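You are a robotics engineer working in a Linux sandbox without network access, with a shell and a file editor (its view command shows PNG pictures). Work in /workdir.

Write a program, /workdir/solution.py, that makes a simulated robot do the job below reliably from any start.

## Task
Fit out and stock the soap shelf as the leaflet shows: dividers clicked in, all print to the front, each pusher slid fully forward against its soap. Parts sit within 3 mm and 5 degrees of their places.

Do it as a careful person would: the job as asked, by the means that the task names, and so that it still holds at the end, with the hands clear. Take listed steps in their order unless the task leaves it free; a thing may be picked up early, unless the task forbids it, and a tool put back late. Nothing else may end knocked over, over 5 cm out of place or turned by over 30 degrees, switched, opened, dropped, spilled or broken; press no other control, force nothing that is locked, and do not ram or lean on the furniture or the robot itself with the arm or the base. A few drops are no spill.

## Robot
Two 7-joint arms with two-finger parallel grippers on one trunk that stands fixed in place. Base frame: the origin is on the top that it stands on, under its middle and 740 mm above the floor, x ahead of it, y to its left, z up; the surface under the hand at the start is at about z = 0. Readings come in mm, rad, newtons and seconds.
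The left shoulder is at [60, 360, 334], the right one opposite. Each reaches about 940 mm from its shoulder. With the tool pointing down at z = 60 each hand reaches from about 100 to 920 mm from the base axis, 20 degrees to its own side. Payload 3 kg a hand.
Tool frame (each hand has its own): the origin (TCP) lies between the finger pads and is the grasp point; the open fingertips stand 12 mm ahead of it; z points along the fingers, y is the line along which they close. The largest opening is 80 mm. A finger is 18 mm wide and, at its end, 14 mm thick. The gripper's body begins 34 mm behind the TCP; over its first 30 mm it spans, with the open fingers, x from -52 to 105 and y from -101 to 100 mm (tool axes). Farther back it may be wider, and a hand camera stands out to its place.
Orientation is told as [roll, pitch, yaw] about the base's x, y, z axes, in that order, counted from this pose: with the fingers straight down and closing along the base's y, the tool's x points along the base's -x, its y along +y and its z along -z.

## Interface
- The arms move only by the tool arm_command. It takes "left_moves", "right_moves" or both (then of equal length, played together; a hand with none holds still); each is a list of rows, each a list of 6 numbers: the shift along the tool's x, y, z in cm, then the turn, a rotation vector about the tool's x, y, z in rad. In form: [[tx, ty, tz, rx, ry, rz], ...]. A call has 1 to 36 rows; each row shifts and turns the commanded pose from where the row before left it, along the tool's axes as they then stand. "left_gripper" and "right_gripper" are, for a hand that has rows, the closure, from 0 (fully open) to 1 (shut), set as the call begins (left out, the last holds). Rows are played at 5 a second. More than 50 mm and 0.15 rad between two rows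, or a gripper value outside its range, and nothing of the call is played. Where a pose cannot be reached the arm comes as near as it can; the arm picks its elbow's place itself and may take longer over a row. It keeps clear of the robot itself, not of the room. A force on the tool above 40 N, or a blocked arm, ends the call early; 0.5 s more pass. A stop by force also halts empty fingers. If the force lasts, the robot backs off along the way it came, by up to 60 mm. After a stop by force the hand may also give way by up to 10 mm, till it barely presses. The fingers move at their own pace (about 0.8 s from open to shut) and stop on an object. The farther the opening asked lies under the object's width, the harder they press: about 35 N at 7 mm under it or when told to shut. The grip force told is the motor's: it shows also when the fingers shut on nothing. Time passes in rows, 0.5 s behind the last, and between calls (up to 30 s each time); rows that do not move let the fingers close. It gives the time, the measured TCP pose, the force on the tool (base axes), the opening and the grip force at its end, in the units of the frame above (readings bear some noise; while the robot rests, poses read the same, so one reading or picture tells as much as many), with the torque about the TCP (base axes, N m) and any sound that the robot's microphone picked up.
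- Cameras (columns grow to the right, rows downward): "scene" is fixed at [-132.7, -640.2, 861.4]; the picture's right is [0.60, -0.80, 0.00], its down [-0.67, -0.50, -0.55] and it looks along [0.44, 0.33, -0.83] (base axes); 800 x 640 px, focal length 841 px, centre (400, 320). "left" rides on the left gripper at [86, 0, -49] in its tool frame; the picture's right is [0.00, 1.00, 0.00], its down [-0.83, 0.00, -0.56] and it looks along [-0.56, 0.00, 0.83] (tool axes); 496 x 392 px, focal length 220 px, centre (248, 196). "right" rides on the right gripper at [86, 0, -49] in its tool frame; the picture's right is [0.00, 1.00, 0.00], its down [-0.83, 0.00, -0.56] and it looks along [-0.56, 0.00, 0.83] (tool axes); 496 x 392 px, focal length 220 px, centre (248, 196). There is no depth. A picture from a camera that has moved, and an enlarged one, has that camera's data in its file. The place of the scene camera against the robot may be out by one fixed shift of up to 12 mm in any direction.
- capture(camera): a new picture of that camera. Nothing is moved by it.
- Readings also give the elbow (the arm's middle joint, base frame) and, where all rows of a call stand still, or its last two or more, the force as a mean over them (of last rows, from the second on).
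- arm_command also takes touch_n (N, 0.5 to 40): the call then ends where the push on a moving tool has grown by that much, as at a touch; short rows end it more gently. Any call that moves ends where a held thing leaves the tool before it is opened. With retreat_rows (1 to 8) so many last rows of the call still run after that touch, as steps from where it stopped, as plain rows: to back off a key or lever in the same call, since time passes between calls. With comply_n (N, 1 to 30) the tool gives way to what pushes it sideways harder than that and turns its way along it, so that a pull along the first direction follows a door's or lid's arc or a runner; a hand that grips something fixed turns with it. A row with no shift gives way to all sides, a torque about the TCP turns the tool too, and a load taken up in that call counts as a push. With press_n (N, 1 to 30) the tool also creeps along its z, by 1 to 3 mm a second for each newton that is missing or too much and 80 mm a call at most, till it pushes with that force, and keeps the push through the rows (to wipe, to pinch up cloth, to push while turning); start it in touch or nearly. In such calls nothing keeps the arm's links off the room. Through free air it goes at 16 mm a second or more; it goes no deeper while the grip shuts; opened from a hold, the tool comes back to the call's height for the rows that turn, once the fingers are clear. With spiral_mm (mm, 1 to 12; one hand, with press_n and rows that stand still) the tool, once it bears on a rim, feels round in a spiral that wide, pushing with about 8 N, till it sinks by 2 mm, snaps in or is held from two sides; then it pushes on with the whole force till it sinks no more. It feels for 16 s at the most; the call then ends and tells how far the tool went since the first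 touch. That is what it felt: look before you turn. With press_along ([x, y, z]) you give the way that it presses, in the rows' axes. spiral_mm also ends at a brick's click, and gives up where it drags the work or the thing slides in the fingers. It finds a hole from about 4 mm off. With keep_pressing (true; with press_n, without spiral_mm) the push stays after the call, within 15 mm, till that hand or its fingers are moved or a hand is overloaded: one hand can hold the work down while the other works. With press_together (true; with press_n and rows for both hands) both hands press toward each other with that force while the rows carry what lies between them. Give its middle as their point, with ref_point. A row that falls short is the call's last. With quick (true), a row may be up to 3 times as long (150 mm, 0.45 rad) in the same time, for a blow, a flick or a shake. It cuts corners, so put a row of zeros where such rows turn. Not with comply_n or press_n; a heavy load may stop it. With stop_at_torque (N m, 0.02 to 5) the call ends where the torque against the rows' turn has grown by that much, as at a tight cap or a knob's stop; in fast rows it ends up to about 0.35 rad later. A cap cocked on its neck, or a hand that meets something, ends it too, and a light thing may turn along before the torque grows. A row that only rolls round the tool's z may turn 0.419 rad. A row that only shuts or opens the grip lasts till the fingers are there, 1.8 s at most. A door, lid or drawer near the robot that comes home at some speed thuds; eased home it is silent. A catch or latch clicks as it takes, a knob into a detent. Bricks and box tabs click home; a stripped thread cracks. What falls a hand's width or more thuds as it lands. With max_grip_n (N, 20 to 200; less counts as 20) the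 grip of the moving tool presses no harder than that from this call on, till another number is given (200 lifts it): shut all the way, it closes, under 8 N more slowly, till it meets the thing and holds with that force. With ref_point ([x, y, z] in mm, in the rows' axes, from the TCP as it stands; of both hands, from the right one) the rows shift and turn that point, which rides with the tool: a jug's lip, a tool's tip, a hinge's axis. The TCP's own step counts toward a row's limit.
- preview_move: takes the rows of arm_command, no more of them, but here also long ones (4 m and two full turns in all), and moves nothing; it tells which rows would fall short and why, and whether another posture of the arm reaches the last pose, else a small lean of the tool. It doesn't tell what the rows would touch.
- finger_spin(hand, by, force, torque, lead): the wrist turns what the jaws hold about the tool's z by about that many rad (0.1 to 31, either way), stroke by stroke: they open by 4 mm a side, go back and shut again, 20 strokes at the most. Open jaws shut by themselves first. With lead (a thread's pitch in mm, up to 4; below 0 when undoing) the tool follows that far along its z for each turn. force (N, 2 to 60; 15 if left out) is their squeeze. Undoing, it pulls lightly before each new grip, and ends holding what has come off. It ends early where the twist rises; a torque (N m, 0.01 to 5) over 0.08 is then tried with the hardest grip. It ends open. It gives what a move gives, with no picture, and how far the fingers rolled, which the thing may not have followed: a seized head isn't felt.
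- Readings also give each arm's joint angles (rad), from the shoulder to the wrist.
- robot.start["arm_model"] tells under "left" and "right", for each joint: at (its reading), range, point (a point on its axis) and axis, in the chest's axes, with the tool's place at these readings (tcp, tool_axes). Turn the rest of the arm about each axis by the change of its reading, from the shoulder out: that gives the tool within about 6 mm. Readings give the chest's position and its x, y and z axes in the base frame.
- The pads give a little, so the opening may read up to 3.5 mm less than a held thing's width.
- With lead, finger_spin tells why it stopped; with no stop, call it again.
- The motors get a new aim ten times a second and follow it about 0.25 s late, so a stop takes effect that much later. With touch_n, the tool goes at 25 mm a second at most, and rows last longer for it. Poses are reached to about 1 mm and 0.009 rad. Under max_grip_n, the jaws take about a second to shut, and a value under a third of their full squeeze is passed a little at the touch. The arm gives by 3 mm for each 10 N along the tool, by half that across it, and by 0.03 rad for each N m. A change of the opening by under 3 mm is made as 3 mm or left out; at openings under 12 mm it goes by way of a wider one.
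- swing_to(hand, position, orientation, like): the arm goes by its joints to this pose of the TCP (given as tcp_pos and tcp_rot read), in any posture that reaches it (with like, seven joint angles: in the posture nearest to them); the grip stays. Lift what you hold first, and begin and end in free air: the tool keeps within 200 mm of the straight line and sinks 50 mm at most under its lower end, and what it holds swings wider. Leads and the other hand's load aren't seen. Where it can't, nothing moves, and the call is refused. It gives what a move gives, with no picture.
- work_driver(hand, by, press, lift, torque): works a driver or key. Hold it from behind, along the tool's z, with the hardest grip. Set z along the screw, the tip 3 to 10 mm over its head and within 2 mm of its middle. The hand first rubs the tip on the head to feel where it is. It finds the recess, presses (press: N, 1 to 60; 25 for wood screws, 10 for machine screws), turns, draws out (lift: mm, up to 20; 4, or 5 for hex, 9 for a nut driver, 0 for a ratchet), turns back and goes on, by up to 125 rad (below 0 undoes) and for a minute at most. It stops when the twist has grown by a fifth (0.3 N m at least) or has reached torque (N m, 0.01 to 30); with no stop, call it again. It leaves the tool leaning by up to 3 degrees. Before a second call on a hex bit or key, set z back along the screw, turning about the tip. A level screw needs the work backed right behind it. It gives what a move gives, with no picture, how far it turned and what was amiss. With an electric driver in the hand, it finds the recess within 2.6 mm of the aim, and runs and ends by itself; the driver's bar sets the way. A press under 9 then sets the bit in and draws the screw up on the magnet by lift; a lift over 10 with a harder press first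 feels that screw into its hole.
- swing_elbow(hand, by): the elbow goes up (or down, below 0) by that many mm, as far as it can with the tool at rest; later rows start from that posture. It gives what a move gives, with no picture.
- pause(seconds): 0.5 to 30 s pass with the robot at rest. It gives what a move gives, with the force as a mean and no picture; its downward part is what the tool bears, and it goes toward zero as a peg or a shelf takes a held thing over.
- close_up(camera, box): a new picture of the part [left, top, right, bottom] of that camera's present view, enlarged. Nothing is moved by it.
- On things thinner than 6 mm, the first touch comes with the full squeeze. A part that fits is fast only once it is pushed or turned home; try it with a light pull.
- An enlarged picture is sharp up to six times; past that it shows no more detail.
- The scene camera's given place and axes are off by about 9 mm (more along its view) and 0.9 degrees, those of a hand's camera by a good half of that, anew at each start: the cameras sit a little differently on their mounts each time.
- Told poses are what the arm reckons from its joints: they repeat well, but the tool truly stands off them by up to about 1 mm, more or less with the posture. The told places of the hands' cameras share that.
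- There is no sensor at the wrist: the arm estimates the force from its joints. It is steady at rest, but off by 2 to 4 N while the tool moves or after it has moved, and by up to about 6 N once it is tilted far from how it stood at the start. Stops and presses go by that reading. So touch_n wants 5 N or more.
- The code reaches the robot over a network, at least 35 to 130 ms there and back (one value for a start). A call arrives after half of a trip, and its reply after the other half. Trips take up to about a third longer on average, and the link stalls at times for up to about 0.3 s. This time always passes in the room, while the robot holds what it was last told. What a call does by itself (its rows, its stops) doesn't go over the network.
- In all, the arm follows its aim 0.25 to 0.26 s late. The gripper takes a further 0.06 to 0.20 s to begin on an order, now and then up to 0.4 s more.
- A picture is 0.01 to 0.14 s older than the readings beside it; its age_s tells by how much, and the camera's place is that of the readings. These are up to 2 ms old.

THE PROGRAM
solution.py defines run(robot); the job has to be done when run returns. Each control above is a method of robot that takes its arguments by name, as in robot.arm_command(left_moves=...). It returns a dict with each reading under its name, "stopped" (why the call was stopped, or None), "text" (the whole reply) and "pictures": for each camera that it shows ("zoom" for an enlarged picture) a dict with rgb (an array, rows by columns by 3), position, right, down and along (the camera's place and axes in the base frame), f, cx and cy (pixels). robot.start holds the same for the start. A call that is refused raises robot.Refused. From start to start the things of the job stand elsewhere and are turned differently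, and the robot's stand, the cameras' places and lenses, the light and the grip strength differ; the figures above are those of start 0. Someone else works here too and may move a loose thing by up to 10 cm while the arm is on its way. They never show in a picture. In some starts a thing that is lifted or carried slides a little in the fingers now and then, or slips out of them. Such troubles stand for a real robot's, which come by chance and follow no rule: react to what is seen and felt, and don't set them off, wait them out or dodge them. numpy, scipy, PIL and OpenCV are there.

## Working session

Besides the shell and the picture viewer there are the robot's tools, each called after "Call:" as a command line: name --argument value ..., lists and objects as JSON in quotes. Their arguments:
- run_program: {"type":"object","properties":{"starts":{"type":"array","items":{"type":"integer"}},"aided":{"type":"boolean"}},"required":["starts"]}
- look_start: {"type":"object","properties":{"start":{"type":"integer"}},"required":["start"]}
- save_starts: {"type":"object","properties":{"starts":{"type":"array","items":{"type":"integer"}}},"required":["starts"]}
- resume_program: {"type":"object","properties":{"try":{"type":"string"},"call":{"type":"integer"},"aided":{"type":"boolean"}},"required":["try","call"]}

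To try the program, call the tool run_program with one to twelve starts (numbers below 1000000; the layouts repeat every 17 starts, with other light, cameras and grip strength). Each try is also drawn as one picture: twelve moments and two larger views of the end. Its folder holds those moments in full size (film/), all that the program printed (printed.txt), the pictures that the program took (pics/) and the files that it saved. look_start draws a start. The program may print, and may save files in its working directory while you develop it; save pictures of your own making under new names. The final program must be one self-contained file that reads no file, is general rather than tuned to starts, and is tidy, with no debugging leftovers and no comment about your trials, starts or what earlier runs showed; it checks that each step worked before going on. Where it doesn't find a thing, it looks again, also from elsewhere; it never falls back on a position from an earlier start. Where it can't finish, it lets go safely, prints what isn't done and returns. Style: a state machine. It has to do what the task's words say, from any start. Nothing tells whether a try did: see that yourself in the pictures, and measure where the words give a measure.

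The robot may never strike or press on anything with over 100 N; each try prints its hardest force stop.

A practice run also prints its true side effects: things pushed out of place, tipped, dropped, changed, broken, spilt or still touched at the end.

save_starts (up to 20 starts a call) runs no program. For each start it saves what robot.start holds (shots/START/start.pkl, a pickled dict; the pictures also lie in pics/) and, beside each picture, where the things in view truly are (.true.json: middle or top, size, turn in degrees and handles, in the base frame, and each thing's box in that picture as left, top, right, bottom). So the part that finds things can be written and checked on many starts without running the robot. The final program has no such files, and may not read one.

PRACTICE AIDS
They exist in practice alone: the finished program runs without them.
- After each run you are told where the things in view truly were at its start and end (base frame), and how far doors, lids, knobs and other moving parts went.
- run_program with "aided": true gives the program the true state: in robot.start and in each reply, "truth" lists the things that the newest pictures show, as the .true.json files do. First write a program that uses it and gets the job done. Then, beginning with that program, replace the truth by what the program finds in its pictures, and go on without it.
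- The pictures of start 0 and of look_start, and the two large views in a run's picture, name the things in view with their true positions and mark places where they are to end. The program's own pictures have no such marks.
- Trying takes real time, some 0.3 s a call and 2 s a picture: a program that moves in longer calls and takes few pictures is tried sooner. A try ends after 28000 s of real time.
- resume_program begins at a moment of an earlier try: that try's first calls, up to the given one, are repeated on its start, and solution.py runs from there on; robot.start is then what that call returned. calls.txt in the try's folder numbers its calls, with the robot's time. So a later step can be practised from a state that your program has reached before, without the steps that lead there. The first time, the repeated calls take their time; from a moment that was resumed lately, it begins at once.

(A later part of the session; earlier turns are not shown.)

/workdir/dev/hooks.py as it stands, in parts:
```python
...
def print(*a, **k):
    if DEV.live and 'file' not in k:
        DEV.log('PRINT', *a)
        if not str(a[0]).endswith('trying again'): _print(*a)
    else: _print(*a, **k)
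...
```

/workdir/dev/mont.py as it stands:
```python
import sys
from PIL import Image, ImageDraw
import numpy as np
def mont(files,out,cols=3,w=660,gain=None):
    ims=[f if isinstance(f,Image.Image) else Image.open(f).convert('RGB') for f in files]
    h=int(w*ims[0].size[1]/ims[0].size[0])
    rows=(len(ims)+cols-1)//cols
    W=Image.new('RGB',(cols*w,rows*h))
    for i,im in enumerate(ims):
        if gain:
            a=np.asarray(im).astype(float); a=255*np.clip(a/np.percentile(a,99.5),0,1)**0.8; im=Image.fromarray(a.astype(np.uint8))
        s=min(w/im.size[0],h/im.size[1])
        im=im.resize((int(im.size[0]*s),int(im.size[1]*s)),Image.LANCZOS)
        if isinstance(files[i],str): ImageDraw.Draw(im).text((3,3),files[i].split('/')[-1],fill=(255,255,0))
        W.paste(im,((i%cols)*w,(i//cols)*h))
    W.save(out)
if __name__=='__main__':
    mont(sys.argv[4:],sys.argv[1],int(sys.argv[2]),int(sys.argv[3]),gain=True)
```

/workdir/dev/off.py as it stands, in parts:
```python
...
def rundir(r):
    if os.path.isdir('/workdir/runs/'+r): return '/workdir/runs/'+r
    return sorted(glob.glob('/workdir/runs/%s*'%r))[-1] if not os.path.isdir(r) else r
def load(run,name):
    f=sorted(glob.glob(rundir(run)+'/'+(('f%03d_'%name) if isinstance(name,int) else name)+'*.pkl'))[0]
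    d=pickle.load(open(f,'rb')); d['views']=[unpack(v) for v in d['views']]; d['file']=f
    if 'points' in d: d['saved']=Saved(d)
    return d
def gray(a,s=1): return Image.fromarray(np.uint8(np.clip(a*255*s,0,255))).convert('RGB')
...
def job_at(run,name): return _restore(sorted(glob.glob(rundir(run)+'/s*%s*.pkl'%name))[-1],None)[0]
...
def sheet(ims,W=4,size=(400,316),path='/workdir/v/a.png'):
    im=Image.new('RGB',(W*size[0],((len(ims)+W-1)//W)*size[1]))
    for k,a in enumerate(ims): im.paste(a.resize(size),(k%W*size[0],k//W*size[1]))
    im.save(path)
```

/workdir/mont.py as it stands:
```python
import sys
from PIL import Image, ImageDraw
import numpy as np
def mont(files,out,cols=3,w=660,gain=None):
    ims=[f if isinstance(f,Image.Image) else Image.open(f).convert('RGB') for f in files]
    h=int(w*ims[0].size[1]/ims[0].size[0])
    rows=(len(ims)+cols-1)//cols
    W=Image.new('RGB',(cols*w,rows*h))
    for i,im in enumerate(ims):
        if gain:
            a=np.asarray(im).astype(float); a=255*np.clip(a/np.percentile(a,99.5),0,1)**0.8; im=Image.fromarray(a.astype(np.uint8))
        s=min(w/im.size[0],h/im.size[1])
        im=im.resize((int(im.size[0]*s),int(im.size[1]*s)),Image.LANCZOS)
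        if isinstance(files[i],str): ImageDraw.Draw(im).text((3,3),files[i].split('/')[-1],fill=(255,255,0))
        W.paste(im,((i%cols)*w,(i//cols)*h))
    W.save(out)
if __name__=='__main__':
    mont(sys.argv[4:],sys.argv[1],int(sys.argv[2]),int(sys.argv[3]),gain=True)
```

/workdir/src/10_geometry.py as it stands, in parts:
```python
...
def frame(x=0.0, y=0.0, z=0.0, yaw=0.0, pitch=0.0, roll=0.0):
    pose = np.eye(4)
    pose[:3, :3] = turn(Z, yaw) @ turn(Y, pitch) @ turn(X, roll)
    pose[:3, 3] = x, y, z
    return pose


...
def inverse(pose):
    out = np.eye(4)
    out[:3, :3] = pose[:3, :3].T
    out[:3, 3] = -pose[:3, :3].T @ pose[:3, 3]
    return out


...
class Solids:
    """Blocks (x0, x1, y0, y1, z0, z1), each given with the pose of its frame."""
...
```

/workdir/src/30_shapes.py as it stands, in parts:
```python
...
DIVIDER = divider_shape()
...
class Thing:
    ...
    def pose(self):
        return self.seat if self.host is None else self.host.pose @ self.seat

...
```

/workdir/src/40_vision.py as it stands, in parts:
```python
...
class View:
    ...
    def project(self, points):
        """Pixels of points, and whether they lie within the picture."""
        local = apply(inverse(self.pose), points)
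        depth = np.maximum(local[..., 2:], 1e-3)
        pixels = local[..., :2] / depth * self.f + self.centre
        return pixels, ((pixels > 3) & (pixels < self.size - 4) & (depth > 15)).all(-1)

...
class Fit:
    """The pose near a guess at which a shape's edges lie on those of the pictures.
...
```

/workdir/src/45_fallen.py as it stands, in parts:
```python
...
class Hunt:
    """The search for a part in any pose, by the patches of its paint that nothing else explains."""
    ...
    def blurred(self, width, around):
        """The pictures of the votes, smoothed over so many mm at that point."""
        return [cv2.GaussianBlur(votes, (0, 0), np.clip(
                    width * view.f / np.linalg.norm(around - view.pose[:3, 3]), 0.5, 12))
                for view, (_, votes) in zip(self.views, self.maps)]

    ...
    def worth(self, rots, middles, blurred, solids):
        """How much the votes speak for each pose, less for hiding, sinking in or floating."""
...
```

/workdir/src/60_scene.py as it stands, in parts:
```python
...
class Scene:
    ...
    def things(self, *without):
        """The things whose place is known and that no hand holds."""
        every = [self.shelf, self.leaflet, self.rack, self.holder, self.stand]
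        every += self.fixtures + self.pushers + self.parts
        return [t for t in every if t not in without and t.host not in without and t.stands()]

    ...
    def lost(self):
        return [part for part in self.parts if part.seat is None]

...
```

```bash
cd /workdir; n=$(grep -a -n "TROUBLE the divider has slipped" runs/057_start422/log.txt | head -1 | cut -d: -f1); tail -n +$((n-12)) runs/057_start422/log.txt | grep -a -v "swing\|review\|paint" | cut -c1-190 | head -120
```

```text
    glide l [ 301.7 -156.4   47.7] err [-0.4  0.3  0.6] [ 4. -3.  0.] F [ 1.  1. -0.] w 17.4 {'touch_n': 7} 
   closed 2.4 [1.  0.7 0.1] [ 0.4   0.2  -0.57 -0.   -0.   -0.  ]
    glide l [ 301.3 -156.2   78.3] err [-0.5  0.5 -0.5] [0. 0. 0.] F [-1. -0.  0.] w 2.4  
    glide l [ 301.3 -156.3  169.3] err [-0.2 -0.1  0.3] [0. 0. 0.] F [ 0. -0. -0.] w 2.4  
== hold  call 186 t=291 real=269
   TRUE divider d [-2.5 -0.1 -1. ] tilt 0 believed 0.2 OFF
   fit 025 held divider sup 0.90 n 245 d [-0.74  0.06 -0.19] [  1.2   2.7 -11. ]
== carry  call 187 t=291 real=269
== insert  call 189 t=293 real=270
   fit 026 shelf sup 0.93 n 341 d [ 1.45  0.45 -0.2 ] [-0.2  3.  -1.7]
   TRUE divider d [-1.9 -0.4 -0.7] tilt 0 believed 0.3 
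   fit 027 held divider sup 0.90 n 257 d [-0.96  0.1   0.32] [  1.7  -2.7 -12.9]
TROUBLE the divider has slipped out of the left hand
PRINT the divider has slipped out of the left hand; trying again
== recover  call 193 t=298 real=275
    glide l [351.2 -48.5  80.5] err [0. 0. 0.] [0. 0. 0.] F [ 0. -1.  1.] w 12.0 {'touch_n': 7} 
    glide l [351.2 -48.5 110.5] err [ 0.  -0.1 -0.5] [0. 0. 0.] F [ 1. -0.  1.] w 12.0  
    glide l [351.2 -48.6 138.6] err [0.2 0.4 0.3] [ 0. -0.  2.] F [ 1. -0.  0.] w 12.0  
== next_step  call 197 t=307 real=278
== search  call 197 t=307 real=278
   hunt [(0.37, 0.72), (0.38, 0.57), (0.35, 0.73), (0.38, 0.56), (0.35, 0.59), (0.41, 0.73), (0.4, 0.71), (0.36, 0.66), (0.16, 0.55), (-0.56, 0.36)]
   fit 028 hunt sup 0.73 n 1195 d [-5.24 -1.5  -2.47] [-19.9  14.    5.5]
   TRUE divider d [18.3 16.3  1.4] tilt 0 believed 90.0 OFF
  found divider (array([331.5, -20.8,  22.7]), 0.4)
   fit 029 shelf sup 0.87 n 2591 d [-1.06  0.3  -0.82] [ 0.  -0.   9.8]
   hunt [(0.3, 0.48), (0.37, 0.44), (0.3, 0.46), (0.39, 0.41), (0.37, 0.43), (0.39, 0.41), (0.34, 0.5), (0.37, 0.64), (0.37, 0.66), (-0.51, 0.38)]
   fit 031 hunt sup 0.66 n 1179 d [ 0.14  0.3  -0.61] [ 3.7  9.2 27.5]
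   TRUE divider d [18.2 16.   2.1] tilt 0 believed 90.0 OFF
  found divider (array([331.4, -20.2,  23. ]), 0.9)
== next_step  call 233 t=364 real=321
== choose  call 233 t=364 real=321
  plan divider [331. -20.] divider cost 17.3 [('right', 'Y/z o5 l0 a0', 0, 108), ('left', 'X/Y o21 l0 a12', 0, 0), ('right', 'Z/Y o21 l0 a0', 0, 113)]
== approach  call 233 t=364 real=331
   fit 032 resting divider sup 0.93 n 247 d [  0.48   0.37 -10.12] [ -9.6 -18.5   5.1]
== grasp  call 241 t=385 real=338
    glide r [332.1 -37.   50.9] err [-1.2 -0.6 -0.6] [ 2. -4.  0.] F [ 1. -2.  0.] w 66.0  
   fit 033 resting divider sup 0.67 n 156 d [0.05 1.3  3.3 ] [-4.6 11.1  6.1]
    glide r [332.2 -40.3  43.2] err [ 0.7 -0.1  1.3] [ 5.  7. -2.] F [ 2. -4.  5.] w 65.7  
    glide r [332.2 -40.3  30.2] err [ 0.7 -0.1 13.6] [7. 4. 0.] F [ 0. -4.  2.] w 65.7 {'touch_n': 7} stopped in row 3 (right hand): TOUCH
TROUBLE the fingers met something beside the divider
PRINT the fingers met something beside the divider; trying again
== recover  call 245 t=389 real=341
    glide r [332.9 -40.4  43.8] err [0.  0.  0.1] [0. 0. 0.] F [ 0. -4.  3.] w 65.7 {'touch_n': 7} 
    glide r [332.9 -40.6  73.9] err [ 0.2  0.7 -0.5] [-9.  3.  0.] F [ 1. -2.  0.] w 66.0  
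    glide r [333.1 -39.9 138.6] err [-1.3  0.7  0.3] [0. 0. 0.] F [ 0. -2. -0.] w 66.0  
   fit 034 shelf sup 0.85 n 2682 d [-0.68  0.16 -0.9 ] [ 0.  -0.   5.7]
== next_step  call 267 t=422 real=356
== choose  call 267 t=422 real=356
== dislodge  call 267 t=422 real=375
   drag divider [332.11 -36.03  23.4 ] [ -0. -60.   0.] [np.float64(-0.0222633124424196), np.float64(0.003731794599375881), np.float64(1.013685046605865)]
    glide r [339.  -53.8  45.2] err [-0.6  0.5 31.4] [ 2.  2. -5.] F [-1. -2.  1.] w 0.0  heard: snap | stops so far: 1, the hardest at 40 N | stopped in row 5 (right hand): the force on the
TROUBLE the right hand did not get where it should
PRINT the right hand did not get where it should; trying again
== recover  call 274 t=452 real=390
    glide r [338.4 -53.3  76.6] err [0. 0. 0.] [0. 0. 0.] F [-1. -1.  0.] w 0.0 {'touch_n': 7} stops so far: 1, the hardest at 40 N
    glide r [337.9 -53.  106.6] err [ 0.8  0.5 -0.5] [0. 0. 0.] F [ 0. -1.  2.] w 0.0  stops so far: 1, the hardest at 40 N
    glide r [338.7 -52.5 138.5] err [ 0.2 -0.2  0.4] [0. 0. 0.] F [ 1. -2. -0.] w 0.0  stops so far: 1, the hardest at 40 N
   fit 038 shelf sup 0.85 n 2553 d [-0.55  0.25 -1.15] [0.  0.  4.6]
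== next_step  call 296 t=483 real=404
== choose  call 296 t=483 real=404
== dislodge  call 296 t=483 real=433
   drag divider [332.11 -36.03  23.4 ] [ -0. -60.   0.] [np.float64(0.03645508763916714), np.float64(0.04010517135942143), np.float64(2.7939496972953837)]
    glide r [335.5 -45.3  45.8] err [ 0.3  0.5 30.3] [-3.  3. -0.] F [-1. -3.  3.] w 0.3  stops so far: 2, the hardest at 40 N | stopped in row 5 (right hand): the force on the tool passed i
TROUBLE the right hand did not get where it should
PRINT the right hand did not get where it should; trying again
== recover  call 301 t=510 real=445
    glide r [335.8 -44.8  76.1] err [0.  0.  0.1] [ 2. -1.  0.] F [-1. -3.  2.] w 0.3 {'touch_n': 7} stops so far: 2, the hardest at 40 N
    glide r [336.2 -43.7 106.2] err [ 0.4 -0.3 -0.6] [0. 0. 0.] F [-0. -2. -0.] w 0.0  stops so far: 2, the hardest at 40 N
    glide r [336.6 -44.  139.1] err [-0.3  0.2  0.2] [0. 0. 0.] F [ 0. -2.  1.] w 0.0  stops so far: 2, the hardest at 40 N
   fit 042 shelf sup 0.83 n 2641 d [-0.37  0.15 -1.15] [0.  0.  3.7]
== next_step  call 320 t=536 real=457
== choose  call 320 t=536 real=457
== dislodge  call 320 t=536 real=470
   drag divider [332.11 -36.03  23.4 ] [ -0. -60.   0.] [np.float64(-0.03584643470019377), np.float64(0.007388947245516709), np.float64(0.1627566063016132)]
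    glide r [313.5 -44.5  45.5] err [ 0.1  0.9 30.6] [-1. -1. -3.] F [-1. -1.  2.] w 0.0  stops so far: 3, the hardest at 40 N | stopped in row 5 (right hand): the force on the tool passed i
TROUBLE the right hand did not get where it should
PRINT the right hand did not get where it should; trying again
== recover  call 328 t=569 real=488
    glide r [313.6 -43.6  76.1] err [0. 0. 0.] [0. 0. 0.] F [-1. -2.  2.] w 0.0 {'touch_n': 7} stops so far: 3, the hardest at 40 N
    glide r [313.4 -42.5 106.1] err [ 0.3 -0.2 -0.6] [0. 0. 0.] F [-1. -2.  0.] w 0.0  stops so far: 3, the hardest at 40 N
    glide r [313.7 -42.7 138.6] err [0.  0.7 0.1] [0. 0. 0.] F [-1. -1. -1.] w 0.0  stops so far: 3, the hardest at 40 N
   fit 046 shelf sup 0.85 n 2702 d [ 0.02 -0.02 -0.61] [0.  0.  2.7]
== next_step  call 351 t=603 real=504
== choose  call 351 t=603 real=504
== dislodge  call 351 t=603 real=520
   drag divider [332.11 -36.03  23.4 ] [ -0. -60.   0.] [np.float64(-0.005654489299175745), np.float64(0.09094984045410387), np.float64(1.2589617445084424)]
    glide r [342.9 -50.7  45.7] err [ 0.8 -0.5 31.1] [1. 3. 1.] F [-1. -1.  2.] w 0.0  stops so far: 4, the hardest at 40 N | stopped in row 5 (right hand): the force on the tool passed its 
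TROUBLE the right hand did not get where it should
PRINT the right hand did not get where it should; trying again
== recover  call 357 t=633 real=536
    glide r [343.7 -51.2  76.8] err [0. 0. 0.] [0. 0. 0.] F [-1. -1.  1.] w 0.0 {'touch_n': 7} stops so far: 4, the hardest at 40 N
    glide r [343.6 -51.2 106.8] err [-0.1  0.4  0. ] [0. 0. 0.] F [ 0. -1. -1.] w 0.0  stops so far: 4, the hardest at 40 N
    glide r [343.5 -50.8 138.8] err [-0.3 -0.1  0.2] [0. 0. 0.] F [ 0. -2. -0.] w 0.0  stops so far: 4, the hardest at 40 N
   fit 050 shelf sup 0.84 n 2567 d [ 0.02 -0.05 -0.63] [0. 0. 1.]
== next_step  call 377 t=662 real=550
== choose  call 377 t=662 real=550
== dislodge  call 377 t=662 real=570
   drag divider [332.11 -36.03  23.4 ] [ -0. -60.   0.] [np.float64(-0.04453188418773559), np.float64(0.0024296636041660326), np.float64(2.818735587232303)]
    glide r [344.9 -29.   45.5] err [ 0.5  0.3 12.2] [-2. -4.  2.] F [ 0. -2.  1.] w 0.0  stops so far: 5, the hardest at 40 N | stopped in row 6 (right hand): the force on the tool passed i
TROUBLE the right hand did not get where it should
PRINT the right hand did not get where it should; trying again
== recover  call 382 t=689 real=585
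    glide r [345.4 -28.7  57.7] err [ 0.  -0.1  0.1] [0. 0. 0.] F [ 1. -1.  0.] w 0.0 {'touch_n': 7} stops so far: 5, the hardest at 40 N
    glide r [345.  -30.1  87.7] err [-0.2 -0.5  0.7] [0. 0. 0.] F [-1. -2. -1.] w 0.0  stops so far: 5, the hardest at 40 N
    glide r [344.8 -30.6 139.7] err [-0.1  0.2  0.1] [0. 0. 0.] F [-1. -2. -0.] w 0.0  stops so far: 5, the hardest at 40 N
   fit 054 shelf sup 0.85 n 2716 d [-0.3   0.16 -0.95] [ 0.  -0.   1.6]
== next_step  call 400 t=715 real=598
== choose  call 400 t=715 real=598
TROUBLE no grip has served for the divider
PRINT no grip has served for the divider; trying again
== recover  call 400 t=715 real=624
   fit 058 shelf sup 0.85 n 2724 d [ 0.64  1.03 -1.11] [  0.   -0.  -10.8]
== next_step  call 423 t=766 real=645
== choose  call 423 t=766 real=645
STUCK no grip serves for the divider
PRINT no grip serves for the divider
== give_up  call 423 t=766 real=687
== finish  call 423 t=766 real=687
== report  call 425 t=785 real=692
PRINT Not done: divider, front stop, front stop, front stop, first rose soap, first lemon soap, first ocean soap, second rose soap, second lemon soap, second ocean soap, rose pusher, lemon p
```

```bash
cd /workdir; cat src/50_arms.py
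```

```text
# -------------------------------------------------------------------------------------- arms

SAFE_Z = 125.0                     # hands and loads travel with their lowest point above this
SHOULDER_MARGIN = 20.0             # the robot keeps this much more distance from the other shoulder
STILL = [0.0] * 6
RESTS = np.array([[-1.40, -0.60, 0.45, 2.46, 0.30, 1.25, -0.3],     # hand out to the side, with
                  [-0.87, -0.65, 0.00, 2.47, 0.00, 1.30, 0.0],      # the shoulder turned in
                  [-0.30, -0.65, -0.52, 2.47, -0.32, 1.28, 0.3],    # different ways
                  [0.20, -0.72, -0.89, 2.37, -0.56, 1.32, 0.3],
                  [0.50, -0.64, -1.06, 2.23, -0.57, 1.30, 0.3],
                  [0.75, -0.80, -1.16, 2.17, -0.73, 1.42, 0.4]])


def above(tool, height):
    """The pose so far over a tool pose, setting out square to the line along which it closes."""
    return frame(*(height * Z - min(height, 40) * tool[2, 1] * tool[:3, 1])) @ tool


def behind(tool, distance):
    return tool @ frame(z=-distance)


def path_from(tool, length, way=above):
    return [way(tool, part) for part in np.linspace(0, length, int(length / 22) + 2)]


def rows_through(poses):
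    return [(step_of(inverse(a) @ b) * (0.1, 0.1, 0.1, 1, 1, 1)).tolist()
            for a, b in zip(poses, poses[1:])]


class Trouble(Exception):
    """A step did not go as it should."""


class Space:
    """How much room the postures of one arm leave to the things and to the robot itself."""

    def __init__(self, arm, things, on_tool, other_q=None):
        self.chain, self.on_tool = arm.chain, on_tool
        self.solids = Solids([(t.pose, block) for t in things
                              for block in (t.shape.blocks if t.host is None else [t.shape.bounds])])
        self.shunned = blocks_of(t for t in things if t.shape in (SHELF, LEAFLET) and arm.load)
        self.table = Solids([table_under(things, 120)]) if arm.load else None
        other_q = arm.other.q if other_q is None else other_q
        centres, self.other_radii = arm.other.chain.balls(other_q[None], arm.other.balls())
        self.other_centres = centres[0]
        self.other_radii[2] += SHOULDER_MARGIN
        link = np.r_[self.chain.ball_link, np.full(len(on_tool), 7)]
        self.pairs = np.nonzero((link[:, None] >= 4) & (link <= 1))
        self.own_margins = np.interp(link[self.pairs[0]], (4, 7), (6, 25))
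        self.swinging = np.arange(len(link)) >= 4
        self.hand, self.other_hand = link == 7, len(self.chain.ball_link)

    def gaps(self, q, floor=0.0, hand=True):
        """The gaps that each posture leaves. Without hand, it may near the things and the other hand."""
        centres, radii = self.chain.balls(q, self.on_tool)
        judged = self.swinging if hand else self.swinging & ~self.hand
        things = np.minimum(self.solids.distance(centres[:, judged]), centres[:, judged, 2] - floor)
        other = cdist(centres.reshape(-1, 3), self.other_centres) - self.other_radii
        other = other.reshape(len(q), len(radii), -1)
        if not hand:
            other[:, self.hand, self.other_hand - 2:] = np.inf
            other[:, self.other_hand - 2:, self.other_hand:] = np.inf
        a, b = self.pairs
        own = np.linalg.norm(centres[:, a] - centres[:, b], axis=2) - radii[a] - radii[b]
        return np.hstack([things - radii[judged], other.min(2) - radii - 28, own - self.own_margins])

    def lowest(self, q):
        centres, radii = self.chain.balls(q, self.on_tool)
        return (centres[..., 2] - radii).min(1)

    def postures(self, path):
        """Postures at the end of a path of tool poses that rows can follow, and their costs."""
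        q = self.chain.solve(path[0])
        cost = np.zeros(len(q))
        for k, pose in enumerate(path):
            if len(q):
                before = q
                q, arrived = self.chain.follow(q, pose)
                slack, swing = self.chain.slack(q).min(1), abs(q - before).max(1)
                last = k == len(path) - 1
                room = self.gaps(q, hand=last).min(1) if last or k % 3 == 0 else np.full(len(q), 99)
                cost = np.maximum(cost, 3 * ramp(slack, 0.25, 0.03) + 3 * ramp(room, 30, 0)
                                  + 3 * ramp(swing, 0.1, 0.3))
                good = arrived & (slack > 0.03) & (room > 3) & (swing < 0.3)
                q, cost = q[good], cost[good]
        return q, cost + 0.25 * abs(q[:, 4]) + 0.2 * abs(q[:, 2])

    def lift(self, tool, foot, rim):
        """The cost of working at a tool pose, and how far to rise from it before travelling."""
        best = np.inf, None
        for penalty, height in ((0, max(SAFE_Z, rim + 50)), (2, rim + 50), (3.5, rim + 20)):
            if penalty < best[0] and len(self.chain.solve(tool)):
                cost = penalty + self.postures(path_from(tool, height - foot))[1].min(initial=np.inf)
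                best = min(best, (cost, height - foot), key=lambda option: option[0])
        return best

    def lengths(self, starts, goal):
        """How long the swings from some postures to one are. A load is best kept low over open table."""
        lengths = np.linalg.norm(starts - goal, axis=1)
        if self.shunned:
            q = np.linspace(starts, goal, 11)[1:-1].reshape(-1, 7)
            tcp = self.chain.balls(q, np.zeros((1, 4)))[0][:, -1]
            below = tcp * (1, 1, 0)
            over = Solids(self.shunned).distance(below[:, None] + np.outer((0, 80, 160), Z)).min(1) < 25
            awkward = over | (tcp[:, 0] < 150) | (self.table.distance(below) > 1)
            lengths *= 1 + (5 * awkward + 2 * ramp(tcp[:, 2], 230, 450)).reshape(9, -1).mean(0)
        return lengths + 0.1

    def route(self, start, goal, refused):
        """Postures to swing through, by the shortest free way among random stepping stones."""
        ends = np.array([start, goal])
        floor = min(SAFE_Z - 25, self.lowest(ends).min() - 20)
        at_ends = self.gaps(ends, floor) - 2

        def free(q):
            wanted = np.minimum(at_ends, 15) + 40 * abs(q[:, None] - ends).max(2, keepdims=True)
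            return (self.gaps(q, floor) > np.minimum(25, wanted.min(1))).all(1)

        def passable(a, b):
            line = np.linspace(a, b, int(abs(b - a).max() / 0.03) + 2)
            banned = any(abs(line - q).max(1).min() < 0.15 for q in refused)
            return not banned and free(line[::6]).all() and free(line).all()

        def way_out(q):
            for _ in range(6):
                near = q + random.normal(0, 0.06, (80, 7))
                q = near[(self.gaps(near, floor).min(1) - 999 * (self.chain.slack(near).min(1) < 0.08)).argmax()]
                yield q

        random, stones, known = np.random.default_rng(len(refused)), ends, {}
        for spread in (0.15, 0.3, 0.5, 0.8, 1.2, 0.4):
            new = start + (goal - start) * np.clip(random.uniform(-0.2, 1.2, (120, 1)), 0, 1)
            new = new + random.normal(0, spread, new.shape)
            new = new[self.chain.slack(new).min(1) > 0.08]
            stones = np.vstack([stones, new[free(new)][:35],
                                *(q for end in ends[at_ends.min(1) < 25] for q in way_out(end))])
            length = np.array([self.lengths(stones, stone) for stone in stones])
            for edge in (edge for edge, passes in known.items() if not passes):
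                length[edge] = length[edge[::-1]] = 0
            for _ in range(150):
                total, after = dijkstra(length, indices=1, return_predecessors=True)
                if not np.isfinite(total[0]):
                    break
                way = [0]
                while way[-1] != 1:
                    edge = (way[-1], after[way[-1]])
                    if edge not in known:
                        known[edge] = passable(*stones[list(edge)])
                    if not known[edge]:
                        length[edge] = length[edge[::-1]] = 0
                        break
                    way.append(edge[1])
                else:
                    return stones[way]
        return None


class Arm:
    """One arm with its hand and camera: its last readings and its plain moves."""

    def __init__(self, robot, side):
        self.robot, self.side = robot, side
        self.chain, self.camera = Chain(robot.start, side), Camera(robot.start['pictures'][side])
        self.other = self.load = self.grip = None
        self.snapped = False
        self.read(robot.start)
        self.outward = 1 if side == 'left' else -1

    def read(self, reply):
        self.q = np.array(reply[self.side + '_joint angles'], float)
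        self.width = reply[self.side + '_gripper_width']
        self.force = np.array(reply[self.side + '_ft_force'], float)
        roll, pitch, yaw = reply[self.side + '_tcp_rot']
        self.pose = frame(*reply[self.side + '_tcp_pos'], yaw, pitch, roll) @ FINGERS_DOWN

    def heed(self, reply):
        """Take in a reply, and make sure that the hands still hold what they held."""
        stopped = reply['stopped']
        self.snapped |= 'snap' in reply['text']
        DEV.reply(self, reply)  # dev
        if 'left the tool' in reply['text']:
            reply = self.robot.pause(seconds=1.5)
        for arm in (self, self.other):
            arm.read(reply)
        for arm in (self, self.other):
            if arm.has_lost_load():
                raise Trouble(f'the {arm.load.name} has slipped out of the {arm.side} hand')
        return stopped

    def has_lost_load(self):
        return self.load is not None and self.width < max(0.4 * self.grip.width, self.grip.width - 5)

    def balls(self, width=None, shape=None, seat=None):
        """The hand and what it holds as balls in the tool frame: as now, or as planned."""
        if width is None:
            width = self.width
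            shape, seat = (self.load.shape, self.load.seat) if self.load else (None, None)
        if shape is None:
            return hand_balls(width)
        held = shape.balls()
        return np.r_[hand_balls(width), np.c_[apply(seat, held[:, :3]), held[:, 3]]]

    def rest_for(self, pose):
        """The nearest resting posture that leaves the other hand room above a pose."""
        busy = [(*pose[:2, 3], z) for z in (150, 250, 350, 450)]
        centres, radii = self.chain.balls(RESTS, hand_balls(0))
        radii[2] += SHOULDER_MARGIN
        room = (np.linalg.norm(centres[:, :, None] - busy, axis=3).min(2) - radii).min(1)
        return RESTS[(np.minimum(room, 170) - 5 * abs(RESTS - self.q).max(1)).argmax()]

    def command(self, rows, **options):
        return self.heed(self.robot.arm_command(**{self.side + '_moves': rows}, **options))

    def glide(self, target, pace=30.0, **options):
        """Move the tool straight to a pose, by so many mm a row. Tells why it stopped, if so."""
        distance, angle = apart(self.pose, target)
        count = min(34, int(max(distance / pace, angle / 0.1)) + 1)
        rows = rows_through([between(self.pose, target, k / count) for k in range(count + 1)])
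        stopped = self.command(rows + [STILL] * 2, **options)
        DEV.glide(self, target, stopped, options)  # dev
        return stopped

    def move(self, target, pace=30.0):
        """Glide through free air."""
        for _ in range(2):
            if self.glide(target, pace):
                break
            if apart(self.pose, target)[0] < 4:
                return
        raise Trouble(f'the {self.side} hand did not get where it should')

    def ease(self, target):
        """Creep up to a pose, so as to stop neither short of it nor beyond."""
        way = unit(target[:3, 3] - self.pose[:3, 3])
        aim = frame(*-0.4 * way) @ target
        for _ in range(6):
            if self.glide(aim, 0.6, touch_n=7) or (self.pose[:3, 3] - aim[:3, 3]) @ way > -0.1:
                break

    def can_follow(self, path):
        moves = {self.side + '_moves': rows_through([self.pose, *path])}
        text = self.robot.preview_move(**moves)['text']
        if 'every row is in reach' not in text: DEV.log('   preview', text[:200])  # dev
        return 'every row is in reach' in text

    def jaws(self, width, force=200):
        closure = float(np.clip(1 - width / 80, 0, 1))
        self.command([STILL] * 7, max_grip_n=force, **{self.side + '_gripper': closure})

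    def swing(self, q, pose):
        angles = np.array(angles_of(pose @ FINGERS_DOWN))
        stopped = self.heed(self.robot.swing_to(hand=self.side, position=pose[:3, 3].tolist(),
                                                orientation=angles.tolist(), like=q.tolist()))
        DEV.swing(self, q, pose, stopped)  # dev
        if stopped:
            raise Trouble(f'the {self.side} arm was stopped on its way')

    def astray(self, q):
        """Whether some link is far from where that posture has it."""
        here, there = self.chain.balls(np.array([self.q, q]), hand_balls(0))[0][:, 4:]
        return np.linalg.norm(here - there, axis=1).max() > 45

    def travel(self, things, goal, pose):
        """Swing to a posture, round the things, in hops short enough to keep to the route."""
        space, refused = Space(self, things, self.balls()), []
        for _ in range(6):
            way = space.route(self.q, goal, refused)
            if way is None:
                return False
            hops = [q for a, b in zip(way, way[1:])
                    for q in np.linspace(a, b, int(abs(b - a).max() / 0.9) + 2)[1:]]
            for q in hops:
                halfway = (self.q + q) / 2
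                try:
                    self.swing(q, pose if q is hops[-1] else self.chain.tool_pose(q))
                except self.robot.Refused as why:
                    DEV.refused(self, space, why, q)  # dev
                    refused.append(halfway)
                    break
                if self.astray(q):
                    break
            else:
                return True
        return False

    def look(self, points=None, box=None):
        """A picture of the hand's camera: whole, or enlarged to some points or a box."""
        if points is not None:
            box = self.camera.window(self.pose, points)
        if box is None or box[2] - box[0] > 0.9 * self.camera.size[0]:
            picture = self.robot.capture(camera=self.side)['pictures'][self.side]
        else:
            picture = self.robot.close_up(camera=self.side, box=box)['pictures']['zoom']
        in_the_way = hand_shape(self.width, camera=False).placed(self.pose) + self.other.blocks()
        return View(picture, self.camera, self.pose[:3, 3], in_the_way)

    def blocks(self):
        centres, radii = self.chain.balls(self.q[None], np.zeros((0, 4)))
        links = [(frame(*c), 0.85 * r * np.tile((-1, 1), 3)) for c, r in zip(centres[0], radii)]
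        return links + hand_shape(self.width).placed(self.pose)

    def look_widely(self):
        """The whole view, as four enlarged pictures that overlap a little."""
        width, height = self.camera.size
        w, h = int(0.53 * width), int(0.53 * height)
        return [self.look(box=[int(x), int(y), int(x + w), int(y + h)])
                for x in (0, width - w) for y in (0, height - h)]
```

```bash
cd /workdir/dev; ls ../runs/057_start422 | grep -a "v_round\|search" | head; cat > t124.py <<'EOF'
from off import *
run='057_start422'
job=job_at(run,'0197_search'); sc=job.scene; part=sc.lost()[0]
rounds=[os.path.basename(r)[:-4] for r in sorted(glob.glob(rundir(run)+'/v_round*.pkl'))]
print(rounds, job.place.seat[:3,3], [p[:3,3].round(1) for p in part.last_seen])
ims=[]
for r in rounds[:2]:
    V=load(run,r)['views']
    H=Hunt(V,part,sc.things(part))
    goal=sc.shelf.pose@job.place.seat
    solids=Solids([H.table]+H.blocks)
    for dz in (0,3,6,10):
        f=Fit(V,DIVIDER,goal@frame(z=dz),(5,5,5,.12,.12,.12),H.blocks,DIVIDER.middle)
        P=np.float32([f.pose@frame(*DIVIDER.middle)])
        print(r,dz,f.support,f.visible,(inverse(goal)@f.pose)[:3,3].round(1),H.worth(P[:,:3,:3],P[:,:3,3],H.blurred(.3,goal[:3,3]),solids))
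    for v,(d,votes) in zip(V,H.maps):
        u=v.project(goal[:3,3]+(0,0,20))[0].astype(int); s=v.f/220*0.7; box=(u[0]-110*s,u[1]-85*s,u[0]+110*s,u[1]+85*s)
        if r==rounds[0] or 1:
            ims.append(Image.fromarray(v.rgb).crop(box)); ims.append(gray((votes+1.2)/2.2).crop(box))
sheet(ims[:8:2]+ims[1:8:2]+ims[8::2]+ims[9::2],4,(380,294))
EOF
python3 t124.py; grep -n "DIVIDER = \|def divider_shape" -A10 ../src/30_shapes.py | head -40
```

```text
s0197_search.pkl
v_round0218.pkl
v_round0233.pkl
v_round0267.pkl
v_round0296.pkl
v_round0320.pkl
v_round0351.pkl
v_round0377.pkl
v_round0400.pkl
v_round0423.pkl
['v_round0218', 'v_round0233', 'v_round0267', 'v_round0296', 'v_round0320', 'v_round0351', 'v_round0377', 'v_round0400', 'v_round0423'] [  0. -99.  12.] [array([351.7, -48.5,  36.9]), array([ 301.7, -156.4,    4.7])]
v_round0218 0 0.8808116008036998 1213 [-0.2  0.4  1.8] [0.42]
v_round0218 3 0.8831471807831962 1257 [-0.2  0.4  1.8] [0.42]
v_round0218 6 0.8854387286656886 1313 [-0.2  0.4  1.8] [0.42]
v_round0218 10 0.8291476259723367 1352 [-0.   1.7  3.9] [0.4]
v_round0233 0 0.9104564874839566 1211 [0.5 0.2 2.2] [0.39]
v_round0233 3 0.9052546686684104 1252 [0.5 0.2 2.2] [0.39]
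v_round0233 6 0.9024026146721538 1308 [0.5 0.3 2.2] [0.39]
v_round0233 10 0.789260827513061 1346 [0.6 1.9 4.8] [0.34]
123:def divider_shape():
124-    pegs = [(x - 7, x + 7, -6, 6, 0, 19) for x in (-83, 83)]
125-    edges = outline(-82, 82, -1.5, 1.5, 52)[0::2] + sum((block_edges(*p) for p in pegs), [])
126-    edges += [((x, y, 19), (x, y, 44)) for x in (-90, 90) for y in (-1.5, 1.5)]
127-    return Shape([(-90, 90, -1.5, 1.5, 15, 52), (-72, 72, -1.5, 1.5, 2, 16)] + pegs, edges, 1.5)
128-
129-
130-def plate_shape(width, height):
131-    """A plate with softened edges. Seen edge-on, only its corners tell where it is: they count most."""
132-    side, ends = width / 2 - 0.3, (0.3, height - 0.3)
133-    rims = [edge for edge in block_edges(-1.5, 1.5, -side, side, *ends) if edge[0][0] == edge[1][0]]
--
144:DIVIDER = divider_shape()
145-SIGN = sign_shape()
146-STOP = plate_shape(44, 46)
147-TICKET = plate_shape(52, 33)
148-BOX = Shape([(-16, 16, -29, 29, 0, 88)], block_edges(-15.75, 15.75, -28.75, 28.75, 0.25, 87.75))
149-PUSHER = Shape([(0, 3.7, -19.8, 19.8, 0, 69.5), (3.7, 19, -5.8, 5.8, 0, 61.5)])
150-HOLDER = Shape([(-115, 115, -36, 36, 0, 16)])
151-RACK = Shape([(-95, -72, -70, 70, 0, 12), (72, 95, -70, 70, 0, 12), (-72, 72, -70, 70, 0, STORED_Z)])
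152-STAND = Shape([(-30, 30, -50, 50, 0, 30)])
153-LEAFLET = Shape([(0, 4, -210, 210, 0, 297)], spacing=6.0)
154-LEAFLET_SEAT = frame(z=8, pitch=np.radians(30))
```

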